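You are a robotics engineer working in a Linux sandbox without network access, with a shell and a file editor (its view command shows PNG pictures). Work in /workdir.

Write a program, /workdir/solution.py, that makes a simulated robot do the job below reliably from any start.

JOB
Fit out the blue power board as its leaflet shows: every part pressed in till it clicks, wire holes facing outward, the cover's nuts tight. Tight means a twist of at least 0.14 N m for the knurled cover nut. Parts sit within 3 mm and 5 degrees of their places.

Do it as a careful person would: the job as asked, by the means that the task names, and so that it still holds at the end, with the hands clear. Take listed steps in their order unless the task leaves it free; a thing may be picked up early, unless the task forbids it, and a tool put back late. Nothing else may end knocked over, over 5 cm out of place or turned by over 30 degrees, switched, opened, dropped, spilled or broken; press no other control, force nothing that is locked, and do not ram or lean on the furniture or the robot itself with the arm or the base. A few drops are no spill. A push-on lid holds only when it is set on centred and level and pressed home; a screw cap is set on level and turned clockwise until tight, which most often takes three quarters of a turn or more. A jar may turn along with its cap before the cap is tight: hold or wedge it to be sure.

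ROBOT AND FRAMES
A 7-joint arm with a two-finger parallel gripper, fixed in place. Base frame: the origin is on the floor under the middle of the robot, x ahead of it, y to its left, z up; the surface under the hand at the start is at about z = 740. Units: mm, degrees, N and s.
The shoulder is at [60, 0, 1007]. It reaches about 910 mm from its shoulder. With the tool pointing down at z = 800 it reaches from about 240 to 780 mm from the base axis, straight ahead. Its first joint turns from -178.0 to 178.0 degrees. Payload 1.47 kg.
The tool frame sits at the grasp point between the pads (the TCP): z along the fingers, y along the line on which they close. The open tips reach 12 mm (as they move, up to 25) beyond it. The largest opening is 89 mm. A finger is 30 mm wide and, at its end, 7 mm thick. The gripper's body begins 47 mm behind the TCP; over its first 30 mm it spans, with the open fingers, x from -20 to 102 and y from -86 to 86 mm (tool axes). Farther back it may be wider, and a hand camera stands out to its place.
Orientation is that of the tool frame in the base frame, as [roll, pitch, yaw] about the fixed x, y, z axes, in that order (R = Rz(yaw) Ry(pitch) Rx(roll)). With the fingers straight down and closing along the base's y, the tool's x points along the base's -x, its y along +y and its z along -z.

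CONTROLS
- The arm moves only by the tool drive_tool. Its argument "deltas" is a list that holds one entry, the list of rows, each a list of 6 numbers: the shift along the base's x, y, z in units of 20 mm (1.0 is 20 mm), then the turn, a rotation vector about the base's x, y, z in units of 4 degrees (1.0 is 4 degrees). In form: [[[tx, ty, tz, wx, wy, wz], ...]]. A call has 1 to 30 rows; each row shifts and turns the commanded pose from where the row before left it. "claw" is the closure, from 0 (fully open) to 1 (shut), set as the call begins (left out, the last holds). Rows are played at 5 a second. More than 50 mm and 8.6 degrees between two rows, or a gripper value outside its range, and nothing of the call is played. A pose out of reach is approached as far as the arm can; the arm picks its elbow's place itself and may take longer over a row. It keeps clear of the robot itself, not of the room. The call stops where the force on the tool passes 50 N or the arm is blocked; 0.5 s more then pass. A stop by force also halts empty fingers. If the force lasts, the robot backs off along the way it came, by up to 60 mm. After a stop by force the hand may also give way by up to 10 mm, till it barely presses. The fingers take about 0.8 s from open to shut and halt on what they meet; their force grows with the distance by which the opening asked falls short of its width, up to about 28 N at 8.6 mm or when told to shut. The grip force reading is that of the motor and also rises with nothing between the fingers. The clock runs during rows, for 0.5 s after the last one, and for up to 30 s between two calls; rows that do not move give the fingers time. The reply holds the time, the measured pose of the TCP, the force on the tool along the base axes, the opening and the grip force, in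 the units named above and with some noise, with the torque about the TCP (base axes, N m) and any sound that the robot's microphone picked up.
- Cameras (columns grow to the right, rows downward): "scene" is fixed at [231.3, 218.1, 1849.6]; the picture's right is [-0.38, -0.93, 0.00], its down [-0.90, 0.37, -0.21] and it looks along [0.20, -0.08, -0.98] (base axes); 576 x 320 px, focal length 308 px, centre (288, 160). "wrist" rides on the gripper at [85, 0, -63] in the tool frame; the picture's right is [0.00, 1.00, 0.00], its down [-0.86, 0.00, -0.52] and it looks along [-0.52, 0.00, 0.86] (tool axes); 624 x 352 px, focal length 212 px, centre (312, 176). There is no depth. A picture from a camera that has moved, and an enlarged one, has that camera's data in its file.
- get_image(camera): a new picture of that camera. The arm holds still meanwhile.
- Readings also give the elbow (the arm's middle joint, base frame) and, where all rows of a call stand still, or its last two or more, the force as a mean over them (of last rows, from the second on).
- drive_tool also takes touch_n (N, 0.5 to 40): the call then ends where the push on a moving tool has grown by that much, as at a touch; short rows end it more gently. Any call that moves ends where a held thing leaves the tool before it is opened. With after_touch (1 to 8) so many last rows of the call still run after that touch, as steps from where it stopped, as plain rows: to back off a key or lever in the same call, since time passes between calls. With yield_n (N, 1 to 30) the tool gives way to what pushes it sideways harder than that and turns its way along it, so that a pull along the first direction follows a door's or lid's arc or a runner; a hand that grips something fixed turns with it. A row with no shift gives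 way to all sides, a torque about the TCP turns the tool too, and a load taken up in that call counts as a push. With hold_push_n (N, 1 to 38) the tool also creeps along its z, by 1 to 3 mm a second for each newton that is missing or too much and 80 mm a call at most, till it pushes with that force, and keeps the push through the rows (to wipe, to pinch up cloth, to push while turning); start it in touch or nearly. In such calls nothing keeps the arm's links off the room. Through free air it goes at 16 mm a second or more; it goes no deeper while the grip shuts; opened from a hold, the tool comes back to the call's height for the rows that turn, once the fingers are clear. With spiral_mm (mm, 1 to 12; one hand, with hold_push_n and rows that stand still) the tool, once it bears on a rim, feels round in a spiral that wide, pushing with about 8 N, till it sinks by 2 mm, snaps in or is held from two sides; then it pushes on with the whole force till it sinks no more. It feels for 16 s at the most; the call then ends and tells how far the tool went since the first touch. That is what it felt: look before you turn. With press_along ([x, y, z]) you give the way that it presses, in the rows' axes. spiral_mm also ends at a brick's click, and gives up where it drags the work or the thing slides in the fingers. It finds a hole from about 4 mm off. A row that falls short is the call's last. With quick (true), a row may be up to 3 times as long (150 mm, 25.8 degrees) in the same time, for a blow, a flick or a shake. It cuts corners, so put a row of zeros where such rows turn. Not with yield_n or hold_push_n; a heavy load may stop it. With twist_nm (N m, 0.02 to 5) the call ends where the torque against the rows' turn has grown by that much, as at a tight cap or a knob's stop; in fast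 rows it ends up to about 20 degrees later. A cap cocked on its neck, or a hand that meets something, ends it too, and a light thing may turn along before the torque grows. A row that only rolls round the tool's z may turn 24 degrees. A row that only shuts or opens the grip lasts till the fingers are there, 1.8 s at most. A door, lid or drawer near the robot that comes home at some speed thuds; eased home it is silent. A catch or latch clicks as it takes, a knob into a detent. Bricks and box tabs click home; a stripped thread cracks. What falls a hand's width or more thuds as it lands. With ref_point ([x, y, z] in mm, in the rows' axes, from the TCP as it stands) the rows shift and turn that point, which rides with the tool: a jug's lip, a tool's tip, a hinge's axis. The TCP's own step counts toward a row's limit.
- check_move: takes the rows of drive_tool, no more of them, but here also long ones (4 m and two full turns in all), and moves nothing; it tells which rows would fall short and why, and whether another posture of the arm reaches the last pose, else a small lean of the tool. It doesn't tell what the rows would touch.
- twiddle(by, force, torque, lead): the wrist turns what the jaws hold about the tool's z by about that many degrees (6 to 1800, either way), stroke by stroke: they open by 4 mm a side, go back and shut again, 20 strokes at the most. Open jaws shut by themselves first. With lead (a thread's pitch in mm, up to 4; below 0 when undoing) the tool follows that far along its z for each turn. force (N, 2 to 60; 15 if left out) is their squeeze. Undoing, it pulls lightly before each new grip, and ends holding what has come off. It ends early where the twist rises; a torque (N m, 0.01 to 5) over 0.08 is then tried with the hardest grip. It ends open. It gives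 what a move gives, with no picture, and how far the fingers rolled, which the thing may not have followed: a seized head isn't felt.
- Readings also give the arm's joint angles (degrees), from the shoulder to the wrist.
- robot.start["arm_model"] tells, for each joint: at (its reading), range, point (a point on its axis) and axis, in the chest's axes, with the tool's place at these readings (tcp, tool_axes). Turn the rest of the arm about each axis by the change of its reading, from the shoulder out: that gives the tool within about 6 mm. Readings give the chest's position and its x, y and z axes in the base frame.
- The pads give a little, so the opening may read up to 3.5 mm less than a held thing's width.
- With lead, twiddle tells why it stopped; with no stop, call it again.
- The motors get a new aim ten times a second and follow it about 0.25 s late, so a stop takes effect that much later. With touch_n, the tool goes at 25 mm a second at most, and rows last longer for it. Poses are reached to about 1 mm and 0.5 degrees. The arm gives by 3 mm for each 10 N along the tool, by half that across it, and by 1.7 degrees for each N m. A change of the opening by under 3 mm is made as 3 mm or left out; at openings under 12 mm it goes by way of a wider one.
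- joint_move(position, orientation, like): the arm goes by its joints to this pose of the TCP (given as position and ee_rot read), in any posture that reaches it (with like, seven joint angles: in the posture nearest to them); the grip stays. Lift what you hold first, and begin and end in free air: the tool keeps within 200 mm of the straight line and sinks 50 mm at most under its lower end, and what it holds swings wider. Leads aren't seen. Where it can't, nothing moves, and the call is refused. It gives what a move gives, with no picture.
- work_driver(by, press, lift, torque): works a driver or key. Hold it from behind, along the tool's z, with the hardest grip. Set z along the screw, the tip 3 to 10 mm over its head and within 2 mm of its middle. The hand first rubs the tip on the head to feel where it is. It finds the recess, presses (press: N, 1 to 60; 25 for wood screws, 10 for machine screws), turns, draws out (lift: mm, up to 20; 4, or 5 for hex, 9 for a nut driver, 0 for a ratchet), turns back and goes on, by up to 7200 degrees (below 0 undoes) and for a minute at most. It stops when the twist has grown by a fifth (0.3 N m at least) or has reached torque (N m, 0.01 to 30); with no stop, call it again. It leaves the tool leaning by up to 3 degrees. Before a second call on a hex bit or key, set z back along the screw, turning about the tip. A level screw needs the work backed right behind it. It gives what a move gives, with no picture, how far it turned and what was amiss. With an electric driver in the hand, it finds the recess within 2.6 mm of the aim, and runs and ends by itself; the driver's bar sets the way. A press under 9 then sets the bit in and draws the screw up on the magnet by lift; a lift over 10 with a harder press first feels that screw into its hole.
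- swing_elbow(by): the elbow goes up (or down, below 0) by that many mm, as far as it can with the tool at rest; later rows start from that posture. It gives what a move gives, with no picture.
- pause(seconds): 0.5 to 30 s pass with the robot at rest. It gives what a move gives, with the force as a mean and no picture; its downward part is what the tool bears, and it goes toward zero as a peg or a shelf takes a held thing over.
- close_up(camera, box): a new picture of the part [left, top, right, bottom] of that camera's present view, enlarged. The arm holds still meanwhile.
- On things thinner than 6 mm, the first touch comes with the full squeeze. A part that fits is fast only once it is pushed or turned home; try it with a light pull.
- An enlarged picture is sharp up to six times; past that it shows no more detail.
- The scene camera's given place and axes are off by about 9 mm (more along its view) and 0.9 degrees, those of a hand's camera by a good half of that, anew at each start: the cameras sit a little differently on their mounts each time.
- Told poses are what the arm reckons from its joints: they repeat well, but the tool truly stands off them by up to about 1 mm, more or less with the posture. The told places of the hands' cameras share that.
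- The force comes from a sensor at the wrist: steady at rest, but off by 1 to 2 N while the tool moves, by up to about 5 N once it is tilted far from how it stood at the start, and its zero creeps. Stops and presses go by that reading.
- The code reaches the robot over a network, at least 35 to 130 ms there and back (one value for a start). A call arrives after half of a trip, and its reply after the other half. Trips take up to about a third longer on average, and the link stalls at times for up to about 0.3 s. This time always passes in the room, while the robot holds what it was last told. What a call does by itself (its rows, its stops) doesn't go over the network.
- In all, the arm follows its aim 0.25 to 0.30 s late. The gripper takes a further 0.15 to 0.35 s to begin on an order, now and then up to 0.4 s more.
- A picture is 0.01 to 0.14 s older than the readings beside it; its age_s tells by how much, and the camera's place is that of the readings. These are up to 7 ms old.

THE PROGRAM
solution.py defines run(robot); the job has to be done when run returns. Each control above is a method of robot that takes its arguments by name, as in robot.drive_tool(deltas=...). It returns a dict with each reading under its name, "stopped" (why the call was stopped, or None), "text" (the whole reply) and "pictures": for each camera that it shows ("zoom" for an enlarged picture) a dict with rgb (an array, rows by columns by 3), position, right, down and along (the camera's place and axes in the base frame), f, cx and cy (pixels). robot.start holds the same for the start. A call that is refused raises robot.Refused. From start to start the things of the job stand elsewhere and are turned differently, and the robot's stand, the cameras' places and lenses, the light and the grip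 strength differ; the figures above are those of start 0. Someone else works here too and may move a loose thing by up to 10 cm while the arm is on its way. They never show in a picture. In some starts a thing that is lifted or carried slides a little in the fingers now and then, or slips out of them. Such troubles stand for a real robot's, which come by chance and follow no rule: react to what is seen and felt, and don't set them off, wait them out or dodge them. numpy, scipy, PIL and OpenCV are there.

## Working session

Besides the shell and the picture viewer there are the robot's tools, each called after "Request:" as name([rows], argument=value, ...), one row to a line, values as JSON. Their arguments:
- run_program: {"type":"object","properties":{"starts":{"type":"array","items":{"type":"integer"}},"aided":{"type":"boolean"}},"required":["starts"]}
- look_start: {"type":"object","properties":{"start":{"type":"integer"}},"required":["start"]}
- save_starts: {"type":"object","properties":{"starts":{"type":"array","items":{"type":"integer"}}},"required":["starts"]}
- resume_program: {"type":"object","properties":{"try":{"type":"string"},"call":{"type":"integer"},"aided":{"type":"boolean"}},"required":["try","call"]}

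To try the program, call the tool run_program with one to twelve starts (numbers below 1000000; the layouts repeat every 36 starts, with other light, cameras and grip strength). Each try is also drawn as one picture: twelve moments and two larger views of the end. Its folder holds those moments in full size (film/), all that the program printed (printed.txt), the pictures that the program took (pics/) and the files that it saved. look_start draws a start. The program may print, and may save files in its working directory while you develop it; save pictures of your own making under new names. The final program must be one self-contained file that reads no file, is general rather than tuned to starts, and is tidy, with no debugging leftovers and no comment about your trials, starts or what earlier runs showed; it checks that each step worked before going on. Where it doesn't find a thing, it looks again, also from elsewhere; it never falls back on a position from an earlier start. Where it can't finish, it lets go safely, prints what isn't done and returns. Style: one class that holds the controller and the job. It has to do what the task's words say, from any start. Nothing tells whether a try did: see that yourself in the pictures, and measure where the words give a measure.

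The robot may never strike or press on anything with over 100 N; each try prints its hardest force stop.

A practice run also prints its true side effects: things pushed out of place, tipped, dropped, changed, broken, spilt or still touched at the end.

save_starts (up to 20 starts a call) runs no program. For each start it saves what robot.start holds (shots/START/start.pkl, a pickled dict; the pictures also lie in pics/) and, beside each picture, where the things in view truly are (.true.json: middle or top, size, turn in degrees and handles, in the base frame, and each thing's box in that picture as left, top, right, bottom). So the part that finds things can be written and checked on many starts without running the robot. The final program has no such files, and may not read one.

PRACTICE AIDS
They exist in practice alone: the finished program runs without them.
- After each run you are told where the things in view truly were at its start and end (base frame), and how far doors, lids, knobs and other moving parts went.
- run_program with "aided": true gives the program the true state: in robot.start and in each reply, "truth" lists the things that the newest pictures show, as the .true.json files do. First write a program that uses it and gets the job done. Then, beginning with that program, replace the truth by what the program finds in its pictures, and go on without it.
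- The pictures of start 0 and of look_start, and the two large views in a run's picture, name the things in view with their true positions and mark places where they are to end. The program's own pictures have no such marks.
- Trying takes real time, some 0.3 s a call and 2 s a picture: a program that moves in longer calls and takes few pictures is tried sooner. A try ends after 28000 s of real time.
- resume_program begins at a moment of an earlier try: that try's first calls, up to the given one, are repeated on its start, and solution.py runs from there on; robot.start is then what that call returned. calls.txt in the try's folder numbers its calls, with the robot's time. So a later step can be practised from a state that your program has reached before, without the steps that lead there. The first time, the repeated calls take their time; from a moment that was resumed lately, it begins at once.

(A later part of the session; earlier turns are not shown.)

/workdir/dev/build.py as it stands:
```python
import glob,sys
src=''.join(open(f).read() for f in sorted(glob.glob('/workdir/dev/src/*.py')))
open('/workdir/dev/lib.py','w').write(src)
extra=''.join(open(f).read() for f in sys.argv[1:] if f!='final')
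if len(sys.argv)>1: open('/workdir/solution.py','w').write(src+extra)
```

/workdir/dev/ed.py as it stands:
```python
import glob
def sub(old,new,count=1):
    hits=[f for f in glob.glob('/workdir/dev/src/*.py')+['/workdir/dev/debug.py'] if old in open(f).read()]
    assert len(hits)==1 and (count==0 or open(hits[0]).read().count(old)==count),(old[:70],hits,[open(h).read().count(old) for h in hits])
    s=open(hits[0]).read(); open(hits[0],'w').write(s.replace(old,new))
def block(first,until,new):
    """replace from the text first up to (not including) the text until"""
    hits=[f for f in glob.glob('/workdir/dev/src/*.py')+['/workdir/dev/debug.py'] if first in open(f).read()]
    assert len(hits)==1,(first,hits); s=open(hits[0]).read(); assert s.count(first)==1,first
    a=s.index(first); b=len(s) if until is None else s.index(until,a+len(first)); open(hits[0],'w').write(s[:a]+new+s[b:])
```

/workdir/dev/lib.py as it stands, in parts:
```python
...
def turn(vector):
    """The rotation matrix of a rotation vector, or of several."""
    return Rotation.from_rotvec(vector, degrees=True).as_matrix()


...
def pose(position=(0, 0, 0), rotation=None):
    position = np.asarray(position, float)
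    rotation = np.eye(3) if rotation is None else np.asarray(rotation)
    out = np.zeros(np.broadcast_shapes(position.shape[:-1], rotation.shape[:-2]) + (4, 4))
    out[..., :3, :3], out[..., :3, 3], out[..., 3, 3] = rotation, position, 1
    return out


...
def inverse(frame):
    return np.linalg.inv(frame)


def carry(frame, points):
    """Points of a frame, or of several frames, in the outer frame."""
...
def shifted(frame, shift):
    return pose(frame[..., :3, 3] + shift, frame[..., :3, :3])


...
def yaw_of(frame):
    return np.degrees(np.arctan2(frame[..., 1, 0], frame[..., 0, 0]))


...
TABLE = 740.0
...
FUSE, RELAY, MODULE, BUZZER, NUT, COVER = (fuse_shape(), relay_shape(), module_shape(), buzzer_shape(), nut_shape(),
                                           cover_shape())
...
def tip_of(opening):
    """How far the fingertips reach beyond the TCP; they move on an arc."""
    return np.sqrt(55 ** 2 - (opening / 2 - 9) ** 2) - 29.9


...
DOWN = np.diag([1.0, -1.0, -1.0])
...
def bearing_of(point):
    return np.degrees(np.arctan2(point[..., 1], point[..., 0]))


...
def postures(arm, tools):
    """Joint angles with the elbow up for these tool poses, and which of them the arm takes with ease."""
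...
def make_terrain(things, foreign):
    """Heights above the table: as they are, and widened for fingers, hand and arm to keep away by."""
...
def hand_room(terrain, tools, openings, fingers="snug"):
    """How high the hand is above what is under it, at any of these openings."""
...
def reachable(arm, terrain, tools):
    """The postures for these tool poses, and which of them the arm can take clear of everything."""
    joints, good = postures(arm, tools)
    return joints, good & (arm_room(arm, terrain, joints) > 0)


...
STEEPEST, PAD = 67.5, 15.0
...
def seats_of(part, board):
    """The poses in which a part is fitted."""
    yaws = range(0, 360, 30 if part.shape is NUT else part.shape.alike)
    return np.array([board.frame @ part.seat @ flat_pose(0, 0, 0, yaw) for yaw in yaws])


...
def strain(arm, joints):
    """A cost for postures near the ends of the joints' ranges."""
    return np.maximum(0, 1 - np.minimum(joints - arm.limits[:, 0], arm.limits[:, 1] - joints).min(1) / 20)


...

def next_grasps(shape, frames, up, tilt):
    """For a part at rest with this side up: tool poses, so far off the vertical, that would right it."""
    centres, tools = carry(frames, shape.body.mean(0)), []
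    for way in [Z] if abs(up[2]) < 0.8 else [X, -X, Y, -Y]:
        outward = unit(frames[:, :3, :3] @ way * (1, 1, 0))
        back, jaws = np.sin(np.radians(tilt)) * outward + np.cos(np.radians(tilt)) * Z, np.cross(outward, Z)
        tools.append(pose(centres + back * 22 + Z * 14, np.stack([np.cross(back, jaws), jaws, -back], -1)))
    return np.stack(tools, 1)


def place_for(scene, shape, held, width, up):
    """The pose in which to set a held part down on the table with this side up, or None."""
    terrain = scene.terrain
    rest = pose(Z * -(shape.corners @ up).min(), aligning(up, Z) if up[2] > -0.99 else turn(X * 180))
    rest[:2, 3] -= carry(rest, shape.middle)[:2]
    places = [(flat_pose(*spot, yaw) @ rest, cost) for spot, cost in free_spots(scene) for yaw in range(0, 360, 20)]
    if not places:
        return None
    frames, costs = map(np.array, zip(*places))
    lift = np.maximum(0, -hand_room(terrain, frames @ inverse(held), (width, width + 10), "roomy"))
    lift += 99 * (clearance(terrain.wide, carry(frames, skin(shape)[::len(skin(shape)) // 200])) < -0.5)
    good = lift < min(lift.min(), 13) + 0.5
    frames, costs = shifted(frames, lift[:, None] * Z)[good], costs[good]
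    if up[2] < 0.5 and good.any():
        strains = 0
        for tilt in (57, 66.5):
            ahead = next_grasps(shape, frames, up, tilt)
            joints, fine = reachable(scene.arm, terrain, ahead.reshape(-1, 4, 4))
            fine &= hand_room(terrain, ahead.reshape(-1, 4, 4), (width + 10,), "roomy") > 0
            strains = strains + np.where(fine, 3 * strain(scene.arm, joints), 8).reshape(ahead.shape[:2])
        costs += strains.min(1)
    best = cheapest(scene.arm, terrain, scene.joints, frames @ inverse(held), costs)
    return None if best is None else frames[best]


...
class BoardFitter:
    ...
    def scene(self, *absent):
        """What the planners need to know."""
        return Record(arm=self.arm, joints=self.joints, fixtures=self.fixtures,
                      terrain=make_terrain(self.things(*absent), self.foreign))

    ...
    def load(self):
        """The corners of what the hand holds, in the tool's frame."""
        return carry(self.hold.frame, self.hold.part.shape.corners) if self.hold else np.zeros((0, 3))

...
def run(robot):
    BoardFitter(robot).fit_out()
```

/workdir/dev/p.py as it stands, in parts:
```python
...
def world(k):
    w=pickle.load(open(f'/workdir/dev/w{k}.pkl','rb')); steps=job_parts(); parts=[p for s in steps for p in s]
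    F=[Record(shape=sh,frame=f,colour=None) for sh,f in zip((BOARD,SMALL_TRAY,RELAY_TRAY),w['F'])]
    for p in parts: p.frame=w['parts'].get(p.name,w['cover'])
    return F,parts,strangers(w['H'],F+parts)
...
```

```bash
cd /workdir/dev; cat sim.py p.py tools.py lg.sh; ls ../runs
```

```text
from p import *
for k in map(int,sys.argv[1:]):
    F,parts,fo=world(k); out=[]; t=time.time(); J=np.array([0,0,0,120,0,60,0.])
    for p in parts:
        seq=''
        for r in range(6):
            T=make_terrain(F+[q for q in parts if q is not p],fo); sc=Record(arm=arm,terrain=T,fixtures=F,joints=J); p.frame=on_support(p.shape,p.frame,T)
            g=choose_grasp(sc,p,p.shape is not BUZZER or leaning(p.frame))
            if g is None or g.risk>6.5:
                d=choose_drag(sc,p,3)
                if d:
                    seq+='D'; p.frame=shifted(p.frame,d.way); 
                    if p.shape is FUSE: up=p.frame[2,:3]; p.frame=pose(p.frame[:3,3],aligning(p.frame[:3,0]*np.sign(up[0]),Z)@p.frame[:3,:3]); p.frame[2,3]=740
                    continue
            if g is None: seq+='!'; break
            seq+='FSLK'[g.purpose]+('?' if g.risk>6.5 else '')
            if g.purpose==FIT:
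                st=seat_for(sc,p,g.held,g.width); seq+='%d/%.0f'%(angle_between(g.held[:3,2],-Z),max(0,-hand_room(T,st@inverse(g.held),(g.width,))))
                if p.shape is FUSE: c=carry(inverse(g.held),(-15.7,0,tip_of(19))); seq+='z%.0f'%c[2]
                break
            ways=sorted(resting_ways(p.shape,g.held[None],g.width),key=lambda w:w[2][0]+20*~w[3][0]); purpose,up=ways[0][:2]
            f=place_for(sc,p.shape,g.held,g.width,up)
            if f is None: seq+='#'; break
            if p.shape is BUZZER and purpose==STAND: f=f@pose((0,0,0),turn(X*29))
            if p.shape is FUSE: f=pose(f[:3,3],aligning(f[:3,:3]@unit(np.array([np.sign(up[0]),0,.04])),Z)@f[:3,:3])
            f=shifted(f,Z*(740-carry(f,np.vstack(p.shape.hulls+[p.shape.corners[p.shape.corners[:,2]<0]]))[:,2].min()))
            p.frame=f; p.aims.append(purpose)
        out.append(p.name[:2]+p.name.split()[-1][0]+':'+seq); p.frame=F[0].frame@p.seat
    print(k,round(time.time()-t),' '.join(out),flush=True)
from tools import *
start=pickle.load(open('/workdir/shots/0/start.pkl','rb')); arm=arm_record(start)
def world(k):
    w=pickle.load(open(f'/workdir/dev/w{k}.pkl','rb')); steps=job_parts(); parts=[p for s in steps for p in s]
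    F=[Record(shape=sh,frame=f,colour=None) for sh,f in zip((BOARD,SMALL_TRAY,RELAY_TRAY),w['F'])]
    for p in parts: p.frame=w['parts'].get(p.name,w['cover'])
    return F,parts,strangers(w['H'],F+parts)
if __name__=='__main__':
  for k in map(int,sys.argv[1:]):
    F,parts,fo=world(k); out=[]; t=time.time()
    for i,p in enumerate(parts):
        T=make_terrain(F+[q for q in parts if q is not p],fo); sc=Record(arm=arm,terrain=T,fixtures=F,joints=np.array([0,0,0,120,0,60,0.]))
        p.frame=on_support(p.shape,p.frame,T); V=viewpoints(sc,MOUNT,carry(p.frame,p.shape.middle),p.shape.radius,190,3) if p.colour else None
        if V is not None:
            E=[unit(carry(v,MOUNT[:3,3])-p.frame[:3,3]) for v in V]; m=min([angle_between(E[a],E[a-1]) for a in range(len(E))],default=0)
            if m<35: out.append('VIEW%d'%m)
        g=choose_grasp(sc,p); out.append(p.name[:2]+p.name.split()[-1][0]+':'+('NONE%s'%p.frame[:3,3].round().tolist() if g is None else 'FSLK'[g.purpose]+'%.1f'%(g.cost-4.5*g.purpose)))
        p.frame=F[0].frame@p.seat
    print(k,round(time.time()-t),' '.join(out),flush=True)
import sys,pickle,glob,os,time; sys.path.insert(0,'/workdir/dev')
from lib import *
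np.set_printoptions(suppress=True,precision=2,linewidth=170)
def draw(view,shape,frame,img=None,color=(255,0,255),up=1,gain=1.6,hand=True):
    if img is None:
        img=(255*(view.rgb/255.)**(1/gain)).astype(np.uint8); img=cv2.resize(img,None,fx=up,fy=up,interpolation=cv2.INTER_CUBIC)
    idx,p,c=seen_edges(shape,carry(inverse(frame),view.camera[:3,3])); P=carry(frame,p); g=in_sight(view,P,hand=hand)
    T=shape.tangent[idx]@frame[:3,:3].T*shape.span[idx,None]*.22
    for a,b in zip(project(view,(P-T)[g])[0],project(view,(P+T)[g])[0]):
        cv2.line(img,tuple((((a+.5)*up-.5)*16).astype(int).tolist()),tuple((((b+.5)*up-.5)*16).astype(int).tolist()),color,1,cv2.LINE_AA,4)
    return img
def grid(imgs,out,cols=3,scale=1,labels=None):
    h=max(i.shape[0] for i in imgs); w=max(i.shape[1] for i in imgs)
    M=np.zeros((h*((len(imgs)+cols-1)//cols),w*cols,3),np.uint8)
    for k,i in enumerate(imgs):
        i=np.ascontiguousarray(i)
        if labels: cv2.putText(i,str(labels[k]),(3,14),cv2.FONT_HERSHEY_SIMPLEX,.45,(255,255,0),1,cv2.LINE_AA)
        M[k//cols*h:k//cols*h+i.shape[0],k%cols*w:k%cols*w+i.shape[1]]=i
    if scale!=1: M=cv2.resize(M,None,fx=scale,fy=scale,interpolation=cv2.INTER_AREA)
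    cv2.imwrite(out,M[...,::-1])
def fitdims(groups,builder,P,free,reaches=(3,2,1.5,1,.7,.5,.4,.4),mount=None,fitmount=False,slack=.5,spread=(9,9,9,9,9,9),hand=True):
    """groups: list of dict(views,frame,arg); P dict of params (updated)"""
    for reach in reaches:
        nv=sum(len(g['views']) for g in groups); n0=len(free)+6; n=n0+6*len(groups)+3*nv
        H=np.zeros((n,n)); b=np.zeros(n); k=n0+6*len(groups); tot=[]
        H[np.arange(len(free)),np.arange(len(free))]+=1/1.**2
        H[len(free):n0,len(free):n0]+=np.eye(6)*(.01 if fitmount else 1e9)
        for gi,g in enumerate(groups):
            sh=builder(P,*g.get('arg',())); g.setdefault('drift',np.zeros((len(g['views']),3))); g.setdefault('f0',g['frame'])
            D=[]
            for f in free:
                s2=builder({**P,f:P[f]+1e-4},*g.get('arg',())); D.append((s2.points+unit(s2.n1+s2.n2)*s2.fillet[:,None]-sh.points-unit(sh.n1+sh.n2)*sh.fillet[:,None])/1e-4 if len(s2.points)==len(sh.points) else 0*sh.points)
            D=np.array(D).reshape(len(free),len(sh.points),3)
            o=n0+6*gi; pr=1/np.square(np.array(g.get('spread',spread),float)); H[o:o+6,o:o+6]+=np.diag(pr)
            b[o:o+6]-=pr*np.r_[g['frame'][:3,3]-g['f0'][:3,3],turn_vector(g['frame'][:3,:3]@g['f0'][:3,:3].T)]
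            for vi,v in enumerate(g['views']):
                if mount is not None: v.camera=v.tool@mount
                fd=find_edges(v,sh,shifted(g['frame'],g['drift'][vi]),reach,hand=hand)
                J=np.zeros((len(fd.index),n)); J[:,:len(free)]=np.einsum('fnk,nk->nf',D[:,fd.index],fd.across@g['frame'][:3,:3])
                J[:,len(free):n0]=-levers(fd,v.camera[:3,3])@np.kron(np.eye(2),v.tool[:3,:3])
                J[:,o:o+6]=levers(fd,g['frame'][:3,3]); J[:,k:k+3]=fd.across
                w=edge_weights(fd,sh,reach); H+=(J.T*w)@J; b+=(J.T*w)@fd.offset
                sl=g.get('slack',slack); H[k:k+3,k:k+3]+=np.eye(3)/sl**2; b[k:k+3]-=g['drift'][vi]/sl**2; k+=3; tot+=list(fd.offset[fd.strength>.3])
        x=np.linalg.solve(H,b); k=n0+6*len(groups)
        for i,f in enumerate(free): P[f]+=x[i]
        if mount is not None: mount=moved(mount,x[len(free):n0])
        for gi,g in enumerate(groups):
            g['frame']=moved(g['frame'],x[n0+6*gi:n0+6*gi+6]); m=len(g['views']); g['drift']+=x[k:k+3*m].reshape(-1,3); k+=3*m
    print('med res',np.median(np.abs(tot)).round(3),{f:round(float(P[f]),2) for f in free})
    return mount
MOUNT = pose((85.49, 0, -63.24), np.c_[Y, (-0.8556, 0, -0.5177), (-0.5177, 0, 0.8556)])
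def load(path,mount,opening=88.8):
    p=pickle.load(open(path,'rb'))['pic']; return make_view(p,opening,camera_pose(p)@inverse(MOUNT),mount)
def unpack(p):
    v=make_view(dict(rgb=cv2.imdecode(p['png'],1),f=p['f'],cx=p['centre'][0]+.5,cy=p['centre'][1]+.5),p['opening'],p['tool'],inverse(p['tool'])@p['camera']); return v
def survey(k):
    d=pickle.load(open(sorted(glob.glob(f'/workdir/runs/*_start{k}/survey.pkl'))[-1],'rb')); d['views']=[unpack(p) for p in d['views']]; d['calib']=[unpack(p) for p in d.get('calib',[])]; return Record(**d)
def gam(i,g=1.6): return (255*(np.clip(i,0,255)/255.)**(1/g)).astype(np.uint8)
def rec(run,n):
    f=sorted(glob.glob(f'/workdir/runs/{run}*/x{n:03d}_*.pkl'))[0]; d=pickle.load(open(f,'rb')); V=[]
    for p in d['views']:
        v=make_view(dict(rgb=cv2.imdecode(p['png'],1)[...,::-1],f=p['f'],cx=p['centre'][0]+.5,cy=p['centre'][1]+.5),p['opening'],p['tool'],inverse(p['tool'])@p['camera'])
        V.append(add_colours(v,*d['cast']))
    d['views']=V; return Record(**d)
def crop(v,pt,r,size=200,img=None):
    px,dp=project(v,np.asarray(pt,float)); z=size/2/(r*v.f/dp); M=np.c_[np.eye(2)*z,size/2-z*px]
    return cv2.warpAffine(gam(v.rgb,1.3) if img is None else img,M,(size,size),flags=cv2.INTER_CUBIC)
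#!/bin/bash
# short digest of a run's log
for d in /workdir/runs/$1*; do echo "#### $d"; python3 - $d <<'P'
import sys,re
out=[];cur=None
for l in open(sys.argv[1]+'/printed.txt'):
    l=l.rstrip()
    if not l.strip(): continue
    m=re.match(r'\[(\d+) (\d+)s (\d+)\] +(.*)',l); t=m.group(4) if m else l
    if m: last=m
    if t.startswith('=='):
        n=t[3:].rsplit(' ',1)[0]
        if n!=cur: out.append(f'\n{m.group(1)} {n}:'); cur=n
    elif t.startswith('grasp'): g=re.search(r'\[(\w) ([\d.]+)',t); out.append(' '+(g.group(1)+str(round(float(g.group(2)))) if g else 'NOGRASP'))
    elif t.startswith('push'): out.append('*' if 'SNAP' in t else '.')
    elif 'survey' in t: out.append(' <'+t.replace('survey ','').replace('missing [] ','').replace('new []','')[:110]+'>')
    elif 'twiddle' in t: out.append('T' if 'rose to the torque' in t else 't')
    elif 'REFUSED' in t: out.append(' REF')
    elif t.startswith('!') and 'left the tool' not in t: out.append(' !('+t[2:60]+')')
    elif not m: out.append(' {'+t.split(': ',1)[-1][:70]+'}')
print(''.join(out),last.groups()[:3])
P
done
002_start1
004_start0
005_start0
006_start0
007_start0
008_start0
009_start0
010_start36
011_start36
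012_start36
013_start0
013_start1
014_start0
015_start0
015_start3
016_start0
016_start11
016_start12
016_start14
016_start20
016_start24
016_start27
016_start28
016_start3
016_start31
016_start4
016_start5
017_start0
018_start0
019_start0
020_start14
020_start27
020_start28
020_start3
021_start0
022_start0
```

```bash
cd /workdir; ls runs/020_start3 | head -20; ls runs/020_start3/film; ls runs/*.png 2>/dev/null | head; dev/lg.sh 020; dev/lg.sh 017
```

```text
calls.txt
film
film.png
pics
printed.txt
s0000.pkl
s0121.pkl
s0177.pkl
s0220.pkl
s0261.pkl
s0303.pkl
s0318.pkl
s0397.pkl
s0433.pkl
s0470.pkl
s0520.pkl
s0556.pkl
s0580.pkl
s0600.pkl
s0633.pkl
00_0s.png
01_131s.png
02_322s.png
03_617s.png
04_1048s.png
05_1590s.png
06_2471s.png
07_3199s.png
08_3933s.png
09_4601s.png
10_5655s.png
11_6621s.png
#### /workdir/runs/020_start14

0 purple fuse: <x001 > L14 {the jaws didn't get it} S7 S8 F3 {it has turned in the fingers} L15 L14 S15 S15 F2..*
445 orange fuse: S11 S9 REF F2*
577 brown fuse: L13 S9 F3*
697 red fuse: S15 {the jaws didn't get it} L20 {the jaws didn't get it}
748 blue fuse: L16 S11 S15 S15 S12 S12 S12 F2*
1061 yellow fuse: S12 S9 {it isn't where it was seen} <x113 new [[red fuse [609 -113 747]] [yellow fuse [575 -206 748]] [cover [673 105 740]] [right nut [547 -85 748> S15 F4.. {it doesn't stand in its socket} L15 S15 F1..
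1442 red fuse: L18 {it doesn't look as it did} L20 {the jaws didn't get it} L21 S11 F4 {it has turned in the fingers} F2*
1632 cover: F1.
1684 left nut: F2.ttTT
1741 right nut: F2.tTT
1799 black relay: S8 S7 F1*
1910 grey relay: S8 F1*
2005 yellow relay: S8 REF F1*
2098 teal relay: L10 S7 F1*
2227 buzzer: S5 F2 F2 F2 F2 F2 F2 F2 F2 F2 F2 F2
2662 module: S6 S6 {it doesn't look as it did} S8 F1*
2807 6 pole terminal: S7 S10 {it isn't where it was seen} <x296 new [[buzzer [357 309 744]] [6 pole terminal [314 -353 747]]]> L10 S12 {it isn't where it was seen} <x306 new [[6 pole terminal [312 -353 748]]]> L13 {it doesn't look as it did} {it isn't where it was seen} <x310 new [[6 pole terminal [369 -298 747]]]> L13 S16 L16 S18
3286 2 pole terminal: L11 S9 S7 F1..*
3474 4 pole terminal: S9 S10 L10 S12 {it isn't where it was seen} <x363 new [[6 pole terminal [342 -332 747]] [4 pole terminal [365 -218 747]]]> L13 S15 {it isn't where it was seen} <x373 new [[4 pole terminal [363 -235 747]]]> L16 K17 K17 K20
3955 3 pole terminal: L10 S6 S10 S10 {the jaws didn't get it} S12 {the jaws didn't get it}
4107 5 pole terminal: S8 S7 {the jaws didn't get it} S10 {the jaws didn't get it}
4193 3 pole terminal: S14 {it isn't where it was seen} <x419 new [[3 pole terminal [412 229 748]]]> L16 S12 S16 K14 K18
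4464 5 pole terminal: S12 {the jaws didn't get it} S12 {the jaws didn't get it} S13 {the jaws didn't get it} L13 S13 {the jaws didn't get it} S15 {the jaws didn't get it} {it isn't where it was seen} <x455 new [[5 pole terminal [377 -117 747]]]> S11 {the jaws didn't get it} S12 {the jaws didn't get it} {buzzer, 6 pole terminal, 4 pole terminal, 3 pole terminal, 5 pole term} ('4716', '6713', '7919')
#### /workdir/runs/020_start27

0 purple fuse: <x001 > L20 {the jaws didn't get it} {it isn't where it was seen} <x005 new [[purple fuse [527 -194 748]] [cover [673 -9 740]] [black relay [697 212 754]] [3 pole terminal [640 > S11 S9 F3 {it slipped out of the fingers} <x019 new [[purple fuse [554 55 760]] [cover [673 -9 740]] [buzzer [676 -539 764]]]> L15 S13 F2.. {it doesn't stand in its socket} S16 F2. {it doesn't stand in its socket} L18 S18
614 orange fuse: L20 {the jaws didn't get it} L19 {the jaws didn't get it}
660 brown fuse: S9 S9 S9 S9 S9 S9 S9 F2*
985 red fuse: L14 S13 S15 {it doesn't look as it did} L18 S12 S12 S12 S12 S12 F1*
1346 blue fuse: L11 S9 F4 {it doesn't look as it did} F5 {the jaws didn't get it}
1453 yellow fuse: S9 F9 {it has turned in the fingers} F3*
1581 orange fuse: S13 {the jaws didn't get it} {it isn't where it was seen} <x159 new [[purple fuse [559 -313 757]] [orange fuse [456 -332 741]] [blue fuse [568 -207 748]] [cover [673 -9 > L19 S9 F3 {it slipped out of the fingers} <x170 new [[orange fuse [592 -214 751]] [cover [673 -9 740]]]> F3 {it has turned in the fingers} L18 S15 S15 F8 {the jaws didn't get it}
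1962 blue fuse: L17 S16 {it isn't where it was seen} <x200 new [[orange fuse [601 -214 758]] [blue fuse [436 -120 742]] [cover [673 -9 740]]]> S16 F6 {the jaws didn't get it} F6 {the jaws didn't get it} F7*
2217 cover: F1.
2257 left nut: F6.ttTT
2329 right nut: F2 {it slipped out of the fingers} <x228 new [[orange fuse [601 -215 762]] [right nut [500 -161 741]]]> F3.ttTT
2463 black relay: S6 F1 F1 F1*
2626 grey relay: S6 F1*
2714 yellow relay: L10 S6 F1*
2836 teal relay: S6 F1..*
2949 buzzer: {it isn't where it was seen} <x286 new [[buzzer [678 -541 760]] [6 pole terminal [708 -287 747]]]> {it isn't where it was seen} <x288 new [[buzzer [707 280 744]]]> S5 {it slipped out of the fingers} <x292 new [[buzzer [708 280 745]]]> F6*
3166 module: F1*
3211 6 pole terminal: S10 S10 {it isn't where it was seen} <x312 new [[6 pole terminal [378 -188 748]]]> L10 S13 S12 {it isn't where it was seen} <x326 new [[6 pole terminal [384 -192 748]]]> S15 {it isn't where it was seen} <x332 new [[6 pole terminal [389 -197 748]] [2 pole terminal [845 181 780]]]> L16 K17 K17
3700 2 pole terminal: {it isn't where it was seen} <x346 new [[orange fuse [601 -217 764]] [2 pole terminal [668 -560 755]]]> {it isn't where it was seen} <x348 new [[2 pole terminal [621 -570 751]]]> {that is the 4 pole terminal} {that is the 4 pole terminal} {it isn't where it was seen} <x352 new [[2 pole terminal [572 -562 776]]]> {it isn't where it was seen} <x354 new [[2 pole terminal [650 -569 750]]]> {it isn't where it was seen} <x356 new [[2 pole terminal [669 -561 752]]]> {it isn't where it was seen} <x358 new [[2 pole terminal [675 -576 753]]]> {that is the 4 pole terminal} {that is the 4 pole terminal} {it isn't where it was seen} <x362 new [[2 pole terminal [752 -353 746]]]> {that is the 3 pole terminal}
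4113 4 pole terminal: S6 {it isn't where it was seen} <x369 new [[4 pole terminal [329 -335 748]]]> S10 {it isn't where it was seen} <x375 new [[4 pole terminal [314 -349 748]]]> L10 S12 L13 S16 S15 S16 {it isn't where it was seen} <x401 new [[4 pole terminal [312 -352 747]]]> K17
4602 3 pole terminal: S7 {it isn't where it was seen} <x411 new [[3 pole terminal [349 288 748]]]> L10 S10 {it isn't where it was seen} <x421 new [[3 pole terminal [350 312 748]]]> L13 S15 S14 {it isn't where it was seen} <x435 new [[orange fuse [601 -216 763]] [3 pole terminal [341 330 749]]]> K17 K18 L20
5112 5 pole terminal: L10 S6 {it isn't where it was seen} <x457 new [[5 pole terminal [655 -567 758]]]> {it isn't where it was seen} <x459 new [[5 pole terminal [379 -106 747]]]> S10 {it isn't where it was seen} <x465 new [[5 pole terminal [388 -107 747]]]> S12 L13 F1..* {purple fuse, orange fuse, 6 pole terminal, 2 pole terminal, 4 pole ter} ('5524', '7732', '9071')
#### /workdir/runs/020_start28

0 purple fuse: <x001 > L11 S11 S9 F4 {the jaws didn't get it} F2... {it doesn't go in} F1.*
363 orange fuse: S9 F3..*
471 brown fuse: L14 {the jaws didn't get it} L14 {the jaws didn't get it}
523 red fuse: S9 S12 {it isn't where it was seen} <x055 new [[brown fuse [570 -457 742]] [red fuse [517 -412 747]] [blue fuse [574 -298 748]] [yellow fuse [400 -> L16 L14 S15 F1..*
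845 blue fuse: L20 S11 F3.. {it doesn't go in} F4 {the jaws didn't get it} F3......*
1141 yellow fuse: S9 F3.*
1244 brown fuse: L18 {it slipped out of the fingers} <x117 new [[brown fuse [321 -383 742]] [cover [379 -6 740]] [grey relay [623 -563 795]]]> S9 F3..*
1421 cover: F1.
1459 left nut: F2....... {it doesn't go in} F2...ttTT
1675 right nut: F4....... {it doesn't go in} F2.....ttTT {it isn't tight on the cover} F2 {it slipped out of the fingers} <x180 missing [right nut] > <x181 missing [right nut] new [[black relay [428 210 753]] [grey relay [517 77 759]] [2 pole terminal [665 -254> REF <x182 missing [right nut] > {it isn't to be seen} <x183 new [[right nut [535 -169 776]]]> F2 {it doesn't look as it did} F2 {it slipped out of the fingers}
2149 black relay: <x188 missing [right nut] > S6 F1....... {it doesn't go in} F1....... {it doesn't go in} F1....... {it hasn't clicked home} {it isn't where it was seen} <x232 missing [right nut] new [[black relay [690 -31 754]]]> L10 L13 K15 L16 S15 F1.... {it hasn't clicked home} F1....... {it doesn't go in}
3143 grey relay: F1....... {it doesn't go in} F1.... {it doesn't stand in its socket} F1....... {it doesn't go in} F1...*
3587 yellow relay: S6 F1....... {it doesn't go in} F1.... {it doesn't stand in its socket} F1 {the jaws didn't get it} F1 {the jaws didn't get it}
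3907 teal relay: S7 F1....... {it hasn't clicked home} F1....... {it doesn't go in} F1 {it slipped out of the fingers} <x380 missing [right nut] new [[teal relay [503 159 759]]]> F1....... {it doesn't go in} F1.. !(drive_tool [] stopped in row 3: the force on the tool pass).. {it doesn't stand in its socket} F1........ {it hasn't clicked home} F1....... {it hasn't clicked home} F3... {it hasn't clicked home} F2 {the jaws didn't get it} F2..... {it hasn't clicked home} F1 !(drive_tool [] stopped in row 3: the force on the tool pass)... {it hasn't clicked home}
5223 yellow relay: F1....... {it doesn't go in} F1....... {it doesn't go in} F1. {it doesn't go in} {it isn't where it was seen} <x490 missing [right nut] new [[yellow relay [356 294 754]] [teal relay [412 243 753]]]> L10 L13 K15
5736 buzzer: S8 S8 F4 REF REF REF..... {it hasn't clicked home} {it isn't where it was seen} <x522 missing [right nut] new [[buzzer [497 -208 754]]]> L12 L13 S13 F1 {the hand met something on its way down} <x539 missing [right nut] new [[buzzer [680 -571 754]]]> {it isn't where it was seen} <x541 missing [right nut] new [[buzzer [322 -415 749]]]> K15 F1 {the hand met something on its way down} <x550 missing [right nut] new [[buzzer [331 -421 747]]]> F1
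6409 module: F1....... {it doesn't go in} F1......*
6682 6 pole terminal: L10 S6 {the jaws didn't get it} S9 {the jaws didn't get it}
6772 2 pole terminal: L13 S7 S7 F1....... {it doesn't go in} F1....... {it doesn't go in} F1....... {it doesn't go in} F1....... {it doesn't go in} F1....... {it doesn't go in} F1....... {it doesn't go in} F1....... {it doesn't go in} F1....... {it doesn't go in} F1....... {it doesn't go in}
8072 4 pole terminal: L10 S8 F1....... {it doesn't go in} F1....... {it doesn't go in} F1....... {it doesn't go in} F1....... {it doesn't go in} F1... {it hasn't clicked home} F1....... {it doesn't go in} F1....... {it doesn't go in} F1....... {it doesn't go in} F1 {the board isn't where it was} <x829 missing [right nut] new [[buzzer [319 -418 743]]]> F1....... {it doesn't go in}
9400 3 pole terminal: S7 {it isn't where it was seen} <x848 missing [right nut] new [[3 pole terminal [625 -640 782]]]> {that is the 5 pole terminal} {that is the 5 pole terminal} {it isn't where it was seen} <x852 missing [right nut] new [[3 pole terminal [571 -651 768]]]> {that is the 5 pole terminal} {that is the 5 pole terminal} {that is the 5 pole terminal} {that is the 5 pole terminal} {that is the 5 pole terminal} {that is the 5 pole terminal} {that is the 5 pole terminal}
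9652 5 pole terminal: {that is the 6 pole terminal} {that is the 6 pole terminal} {that is the 6 pole terminal} {that is the 6 pole terminal} NOGRASP {the jaws can't get at it} {that is the 6 pole terminal} {that is the 6 pole terminal} {that is the 6 pole terminal} {that is the 6 pole terminal} {that is the 6 pole terminal} {that is the 6 pole terminal} {it isn't where it was seen}
9806 6 pole terminal: <x872 missing [right nut] new [[5 pole terminal [580 -646 773]]]> S11 {the jaws didn't get it} S12 {the jaws didn't get it} S13 {the jaws didn't get it} L13 S13 {the jaws didn't get it} S16 {the jaws didn't get it} L16 S14 {the jaws didn't get it} S16 {the jaws didn't get it} {right nut, black relay, yellow relay, teal relay, buzzer, 6 pole termi} ('10091', '13617', '20727')
#### /workdir/runs/020_start3

0 purple fuse: <x001 > S9 F2.*
177 orange fuse: L13 S9 S9 F2 {it doesn't look as it did} F4...*
397 brown fuse: S10 S9 F3. {it doesn't stand in its socket} S13 F3 {the jaws didn't get it} F3 {the jaws didn't get it}
600 red fuse: L13 S9 F3 {the jaws didn't get it} F3 {the jaws didn't get it}
722 blue fuse: S11 {it isn't where it was seen} <x073 missing [blue fuse] new [[red fuse [593 -216 750]] [cover [619 -39 740]]]> <x074 missing [blue fuse] new [[cover [619 -39 740]]]> REF <x075 missing [blue fuse] new [[cover [619 -39 740]]]> {it isn't to be seen} <x076 missing [blue fuse] new [[cover [619 -39 740]]]> <x077 missing [blue fuse] new [[cover [619 -39 740]]]> REF <x078 missing [blue fuse] new [[cover [619 -39 740]]]> {it isn't to be seen}
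1026 yellow fuse: S9 S9 S9 F3....*
1235 brown fuse: F6.. {it hasn't clicked home} S16 F3....*
1424 red fuse: F2*
1470 cover: F1.
1509 left nut: F2.ttTT
1577 right nut: F2.ttTT
1640 black relay: S6 F1*
1721 grey relay: L10 S6 F1 F1*
1885 yellow relay: L10 S6 F1*
2008 teal relay: S6 F1*
2092 buzzer: S5 F1 F1 F1 F1 F1 F1 F1 F1 F1 F1 F1
2544 module: F1*
2594 6 pole terminal: S7 S6 {it isn't where it was seen} <x252 missing [blue fuse] new [[buzzer [367 297 745]] [6 pole terminal [339 -331 747]]]> S10 F1..
2824 2 pole terminal: S7 F1..*
2938 4 pole terminal: L10 S6 {it isn't where it was seen} <x284 missing [blue fuse] new [[4 pole terminal [356 -306 747]]]> S9 {it isn't where it was seen} <x290 missing [blue fuse] new [[4 pole terminal [334 -332 747]]]> S12 S12 S13 S13 S13 S13 S12
3430 3 pole terminal: S6 S10 S10 S12 K14 L16 S16 {it isn't where it was seen} <x348 missing [blue fuse] new [[3 pole terminal [374 -209 747]]]> L16 S18 F1.. {it doesn't go in} F1....*
3996 5 pole terminal: S6 {it isn't where it was seen} <x379 missing [blue fuse] new [[5 pole terminal [352 -230 748]]]> S10 S10 S10 S12 S12 S12 S13 S12 {it isn't where it was seen} <x413 missing [blue fuse] new [[5 pole terminal [363 -242 747]]]> S16 {blue fuse, buzzer, 4 pole terminal, 5 pole terminal} ('4493', '6616', '8182')
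#### /workdir/runs/017_start0

0 purple fuse: <x001 > NOGRASP NOGRASP NOGRASP NOGRASP NOGRASP NOGRASP NOGRASP*
349 orange fuse: NOGRASP NOGRASP....... {it hasn't clicked home} NOGRASP NOGRASP NOGRASP {the jaws didn't get it} NOGRASP*
686 brown fuse: NOGRASP NOGRASP NOGRASP..*
846 red fuse: NOGRASP....*
959 blue fuse: NOGRASP {it doesn't look as it did} {it isn't where it was seen} <x081 new [('blue fuse', [719.0, -316.0, 749.0])]> NOGRASP {it slipped out of the fingers} <x085 missing ['blue fuse'] > {it isn't to be seen} <x086 missing ['blue fuse'] > {it isn't to be seen} <x087 missing ['blue fuse'] > {it isn't to be seen} <x088 missing ['blue fuse'] > {it isn't to be seen} <x089 missing ['blue fuse'] > {it isn't to be seen} <x090 missing ['blue fuse'] > {it isn't to be seen} <x091 missing ['blue fuse'] > {it isn't to be seen} <x092 missing ['blue fuse'] > {it isn't to be seen} <x093 missing ['blue fuse'] > {it isn't to be seen} <x094 missing ['blue fuse'] > {it isn't to be seen} <x095 missing ['blue fuse'] > {it isn't to be seen}
1525 yellow fuse: NOGRASP NOGRASP NOGRASP NOGRASP NOGRASP NOGRASP NOGRASP NOGRASP NOGRASP NOGRASP NOGRASP NOGRASP NOGRASP NOGRASP {it slipped out of the fingers} {blue fuse, yellow fuse, cover, left nut, right nut, black relay, grey } ('2045', '2660', '2821')
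```

View /workdir/start0/pics/000_scene.png

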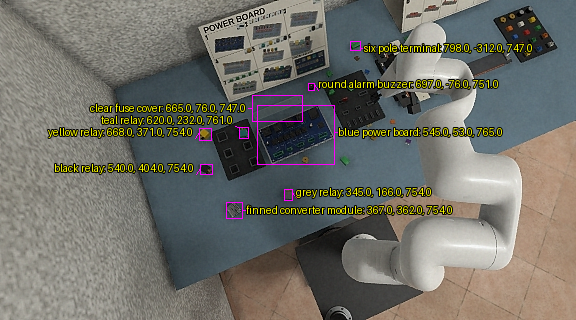

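```bash
cd /workdir/dev; export OMP_NUM_THREADS=1 OPENBLAS_NUM_THREADS=1; python3 build.py; cat > q.py <<'E'
from p import *
f=np.array([pose((400,250,742.5),turn(Y*90))])
t=next_grasps(FUSE,f,-X,66.5)[0,0]; print(t.round(2))
E
python3 q.py
```

```text
[[  0.4    0.    -0.92 426.33]
 [  0.    -1.    -0.   250.  ]
 [ -0.92   0.    -0.4  765.27]
 [  0.     0.     0.     1.  ]]
```

```bash
cd /workdir/dev; export OMP_NUM_THREADS=1 OPENBLAS_NUM_THREADS=1; python3 - <<'E'
from ed import *
block("def next_grasps(","def place_for(",'''def next_grasps(shape, frames, up, tilt):
    """For a part at rest with this side up: tool poses, so far off the vertical, that would right it."""
    centres, tools = carry(frames, shape.body.mean(0)), []
    centres[:, 2] = np.maximum(TABLE + 1, centres[:, 2] - 5)
    for way in [Z] if abs(up[2]) < 0.8 else [X, -X, Y, -Y]:
        outward = frames[:, :3, :3] @ way
        rotations = turn(Z * bearing_of(-outward)[:, None]) @ turn(Y * -tilt) @ DOWN
        tools.append(pose(centres + rotations @ (PAD + 0.7, 0, -25), rotations))
    return np.stack(tools, 1)


''')
sub('''            ahead = next_grasps(shape, frames, up, tilt)
            joints, fine = reachable(scene.arm, terrain, ahead.reshape(-1, 4, 4))
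            fine &= hand_room(terrain, ahead.reshape(-1, 4, 4), (width + 10,), "roomy") > 0
            strains = strains + np.where(fine, 3 * strain(scene.arm, joints), 8).reshape(ahead.shape[:2])
        costs += strains.min(1)''','''            ahead = next_grasps(shape, frames, up, tilt).reshape(-1, 4, 4)
            joints, fine = reachable(scene.arm, terrain, ahead)
            fine &= reachable(scene.arm, terrain, shifted(ahead, Z * 70))[1]
            fine &= hand_room(terrain, ahead, (shape.radius * 2 + 10,), "roomy") > 0
            strains = strains + np.where(fine, 3 * strain(scene.arm, joints), 8).reshape(len(frames), -1)
        costs += strains.min(1)''')
sub("for tilt in (57, 66.5):","for tilt in (60, 67):")
E
python3 build.py; python3 q.py; cat > q2.py <<'E'
import cProfile,pstats,sys
sys.argv=['sim.py','14']
cProfile.run(open('sim.py').read(),'prof')
pstats.Stats('prof').sort_stats('cumtime').print_stats(22)
E
python3 q2.py | cut -c1-400 | grep -v '^$' | head -40
```

```text
[[ -0.4   -0.    -0.92 422.82]
 [ -0.     1.    -0.   250.  ]
 [  0.92   0.    -0.4  765.37]
 [  0.     0.     0.     1.  ]]
14 168 puf:LF20/0z6 orf:LLLLLL brf:LLLLLL ref:DLF20/4z8 blf:LF20/4z8 yef:LF23/0z7 coc:F0/0 len:F0/0 rin:F0/0 blr:SF0/0 grr:SF0/0 yer:SF0/0 ter:LSF0/0 bub:SF0/0 mom:SF0/0 6 t:F18/0 2 t:LF22/0 4 t:DF16/0 3 t:LF25/0 5 t:LF22/0
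Sat Dec 26 02:05:38 2026    prof
         32577216 function calls (32559180 primitive calls) in 168.803 seconds
   Ordered by: cumulative time
   List reduced from 2627 to 22 due to restriction <22>
   ncalls  tottime  percall  cumtime  percall filename:lineno(function)
    534/1    0.005    0.000  168.887  168.887 {built-in method builtins.exec}
       46    0.694    0.015  154.998    3.370 /workdir/dev/lib.py:1584(choose_grasp)
    47154    0.501    0.000  122.116    0.003 /workdir/dev/lib.py:1345(hand_room)
    23292    8.020    0.000  103.187    0.004 /workdir/dev/lib.py:1444(grasps_of)
   354911   61.609    0.000   61.905    0.000 /workdir/dev/lib.py:41(carry)
   138838   38.976    0.000   60.996    0.000 /workdir/dev/lib.py:1340(clearance)
     3867    0.159    0.000   37.597    0.010 /workdir/dev/lib.py:1509(fitting_costs)
   140038    0.382    0.000   20.782    0.000 /workdir/dev/lib.py:983(cells)
   420114   11.887    0.000   20.400    0.000 /workdir/dev/lib.py:986(<genexpr>)
     1907    0.010    0.000   18.487    0.010 /workdir/dev/lib.py:1354(reachable)
     1907    1.640    0.001   17.844    0.009 /workdir/dev/lib.py:907(postures)
       26    0.035    0.001   10.465    0.403 /workdir/dev/lib.py:1558(place_for)
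    30624    3.168    0.000    7.951    0.000 /workdir/dev/lib.py:896(forward)
      680    0.011    0.000    6.074    0.009 /workdir/dev/lib.py:1491(cheapest)
      652    0.010    0.000    6.059    0.009 /workdir/dev/lib.py:1522(seat_for)
   283943    0.128    0.000    5.578    0.000 {method 'clip' of 'numpy.ndarray' objects}
    28691    1.291    0.000    5.543    0.000 /workdir/dev/lib.py:21(turn_vector)
  1417245    5.106    0.000    5.106    0.000 {method 'reduce' of 'numpy.ufunc' objects}
   192349    0.795    0.000    4.967    0.000 /workdir/dev/lib.py:62(angle_between)
```

```bash
cd /workdir/dev; export OMP_NUM_THREADS=1 OPENBLAS_NUM_THREADS=1; cat > q.py <<'E'
from p import *
for k in (0,3,4,5,11,12,14,20,24,27,28,31):
    F,parts,fo=world(k); out=[]
    for i,p in enumerate(parts[:6]):
        T=make_terrain(F+[q for q in parts if q is not p],fo); sc=Record(arm=arm,terrain=T,fixtures=F,joints=np.array([0,0,0,120,0,60,0.]))
        lie=pose((400,250,742.5),turn(Y*90)); tool=next_grasps(FUSE,lie[None],-X,67)[0,0]; tool[0,3]+=2
        held=inverse(tool)@lie
        tools=seats_of(p,F[0])@inverse(held)
        short=-hand_room(T,tools,(19,24)); j,ok=postures(arm,shifted(tools,Z*6)); ok2=reachable(arm,T,shifted(tools,Z*66))[1]
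        out.append(' '.join(f'{s:.0f}{"+" if o else "-"}{"+" if o2 else "-"}' for s,o,o2 in zip(short,ok,ok2)))
        p.frame=F[0].frame@p.seat
    print(k,F[0].frame[:2,3].round(),round(yaw_of(F[0].frame)),' | '.join(out), carry(inverse(held),(-15.7,0,tip_of(19))).round(1))
E
python3 q.py
```

```text
0 [545.  53.] -89 -2++ 5++ | 17++ 5++ | 17++ 5++ | 17++ 5++ | 17++ 5++ | 17++ -2++ [1.5 0.  8.1]
3 [373.  48.] -84 -2++ 5++ | 17++ 5++ | 17++ 5++ | 17++ 5++ | 17++ 5++ | 17++ -2++ [1.5 0.  8.1]
4 [600. 193.] -90 -2++ 5++ | 17++ 5++ | 17++ 5++ | 17++ 5++ | 17++ 5++ | 17++ -2++ [1.5 0.  8.1]
5 [438. -11.] -30 -2++ 5++ | 17++ 5++ | 17++ 5++ | 17++ 5++ | 17++ 5++ | 17++ -2++ [1.5 0.  8.1]
11 [545. -10.] -93 -2++ 5++ | 17++ 5++ | 17++ 5++ | 17++ 5++ | 17++ 5++ | 17++ -2++ [1.5 0.  8.1]
12 [403. 143.] 2 -2-- 5++ | 17+- 5++ | 17++ 5++ | 17++ 5++ | 17++ 5++ | 17++ -2++ [1.5 0.  8.1]
14 [467.  96.] -171 -2++ 5+- | 17++ 5++ | 17++ 5-+ | 17++ 5++ | 17++ 5++ | 17++ -2++ [1.5 0.  8.1]
20 [545.   2.] -92 -2++ 5++ | 17++ 5++ | 17++ 5++ | 17++ 5++ | 17++ 5++ | 17++ -2++ [1.5 0.  8.1]
24 [613. 125.] -92 -2++ 5++ | 17++ 5++ | 17++ 5++ | 17++ 5++ | 17++ 5++ | 17++ -2++ [1.5 0.  8.1]
27 [554. -16.] -89 -2++ 5++ | 17++ 5++ | 17++ 5++ | 17++ 5++ | 17++ 5++ | 17++ -2++ [1.5 0.  8.1]
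28 [ 536. -103.] -90 -2++ 5++ | 17++ 5++ | 17++ 5++ | 17++ 5++ | 17++ 5++ | 17++ -2++ [1.5 0.  8.1]
31 [ 455. -127.] 177 -2++ 5++ | 17++ 5++ | 17++ 5++ | 17++ 5++ | 17++ 5++ | 17++ -2++ [1.5 0.  8.1]
```

```bash
cd /workdir/runs; for d in 020_start3 020_start14 020_start27; do awk '/== /{n=$5" "$6} /push/{ if (n ~ /fuse/) print substr($0,1,210)}' $d/printed.txt | grep -v 'no snap \(7\|8\)' | head -12; done; python3 -c "
import pickle; print(pickle.load(open('/workdir/shots/0/start.pkl','rb'))['arm_model']['range'])"
```

```text
[175 248s 291]   push 8.7:3 7.3:4 6.7:7 6.6:12 6.0:14 6.0:19 3.9:19 SNAP 0.8 [3 0.3 -0.7]
[395 556s 605]   push 7.3:2 6.4:7 6.3:11 5.5:15 4.1:14 3.9:16 SNAP 0.2 [1.1 -0.1 1.4]
[516 733s 808]   push 5.8:3 5.8:8 5.8:12 5.7:17 5.4:20 5.0:23 4.7:26 4.3:30 4.3:31 no snap 5.1 [1.3 -0.5 3.7]
[1233 1737s 1935]   push 7.8:3 6.4:6 5.5:9 5.5:13 4.4:15 4.0:18 1.2:17 1.2:20 1.1:25 SNAP 0.1 [2.4 -2.3 3]
[1276 1802s 2031]   push 4.6:3 4.5:9 4.5:14 4.5:18 4.0:23 3.9:26 3.7:29 3.1:32 no snap 3.4 [1 -0.6 4.3]
[1285 1814s 2043]   push -1.4:1 -3.4:0 no snap -4.2 [1.5 0.6 0.5]
[1378 1938s 2223]   push 8.5:2 7.4:5 6.7:8 6.6:14 no snap 6.6 [1 0.1 3.8]
[1422 1985s 2316]   push 7.4:2 6.5:4 6.2:8 4.7:9 4.2:13 SNAP 0.7 [3.4 3.4 0.3]
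[1468 2050s 2414]   push 7.8:2 6.6:5 6.3:8 5.9:12 5.9:15 3.8:16 SNAP 0.5 [2 0.4 1]
[402 555s 578]   push 7.8:2 7.7:7 7.7:10 7.7:13 7.6:16 no snap 6.9 [0.1 -0.3 1.7]
[425 581s 622]   push 6.6:2 6.3:6 6.2:7 5.3:10 4.5:11 4.5:14 4.2:17 3.8:20 2.0:20 1.7:23 1.6:25 1.5:28 1.1:31 no snap 1.1 [1 -0 4.1]
[443 602s 651]   push 5.5:2 5.0:6 4.6:7 2.8:8 SNAP 1.3 [0.3 -0.8 1.3]
[575 784s 845]   push 8.2:2 6.4:4 6.2:6 5.7:10 5.5:11 4.0:12 3.3:16 3.1:18 3.0:20 SNAP -1.1 [1.6 -0.5 2.9]
[695 949s 1003]   push 7.4:2 6.1:5 6.1:8 5.6:10 5.2:12 3.5:13 3.1:15 SNAP -0.4 [-0.4 -0.5 3.6]
[1059 1460s 1487]   push 6.2:3 5.5:6 5.0:8 4.2:9 3.7:11 0.5:11 0.5:12 0.5:17 SNAP -0.7 [0.3 -0.4 3.2]
[1275 1736s 1807]   push 7.0:3 6.2:7 6.2:9 6.1:14 no snap 6.1 [0.2 -0.8 3.4]
[1285 1747s 1831]   push -2.3:2 -2.8:5 no snap -2.4 [0.9 -0.7 1.9]
[1412 1922s 2057]   push 8.3:3 7.3:6 7.2:9 6.0:10 5.8:12 5.5:17 4.4:20 3.7:20 2.2:23 2.0:25 1.2:28 1.1:31 no snap 1 [0.5 -1.5 5.3]
[1439 1953s 2124]   push 3.4:0 1.4:0 1.0:4 0.9:8 0.8:10 0.6:14 0.5:18 0.1:21 -0.0:24 -0.1:27 -0.2:31 -0.4:34 -0.5:36 -0.8:40 no snap 0.7 [-1.8 -1.1 8]
[1630 2222s 2422]   push 6.6:2 5.6:6 5.1:9 4.3:10 3.6:12 3.1:15 SNAP 0 [1.5 -0.6 0.9]
[451 613s 674]   push 5.6:2 5.6:6 5.6:10 5.6:13 5.6:16 5.6:19 5.1:22 3.6:23 3.2:24 3.1:27 2.6:29 2.6:32 no snap 2.6 [1.6 0.3 3.1]
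[533 723s 802]   push -0.6:4 -0.7:7 -0.7:10 -0.7:13 -0.7:15 -0.7:19 -0.7:22 -1.1:25 -1.9:26 -2.2:29 -2.6:31 no snap -2.2 [1.3 1 3.7]
[983 1355s 1367]   push 7.3:3 6.3:4 6.0:6 5.7:10 5.7:13 5.2:15 4.9:18 0.5:12 0.5:17 0.5:19 0.5:23 0.4:24 0.3:27 SNAP -4.1 [1.8 -0.1 2.9]
[1344 1861s 1865]   push 7.0:2 5.9:5 5.4:8 5.3:9 4.8:13 3.8:13 3.3:16 SNAP 0.1 [2 0.8 2.5]
[1579 2199s 2246]   push 5.9:2 5.4:3 5.2:7 5.2:10 5.2:14 5.1:18 1.9:17 SNAP -1 [1.6 -0.4 1.2]
[2215 3078s 3213]   push 8.8:2 7.7:3 7.1:6 6.4:8 6.0:11 5.9:13 4.6:14 SNAP 1.3 [1.9 0.8 2.7]
[[-175.0, 175.0], [-116.0, 118.0], [-175.0, 175.0], [-3.0, 181.0], [-175.0, 175.0], [-95.0, 178.0], [-175.0, 175.0]]
```

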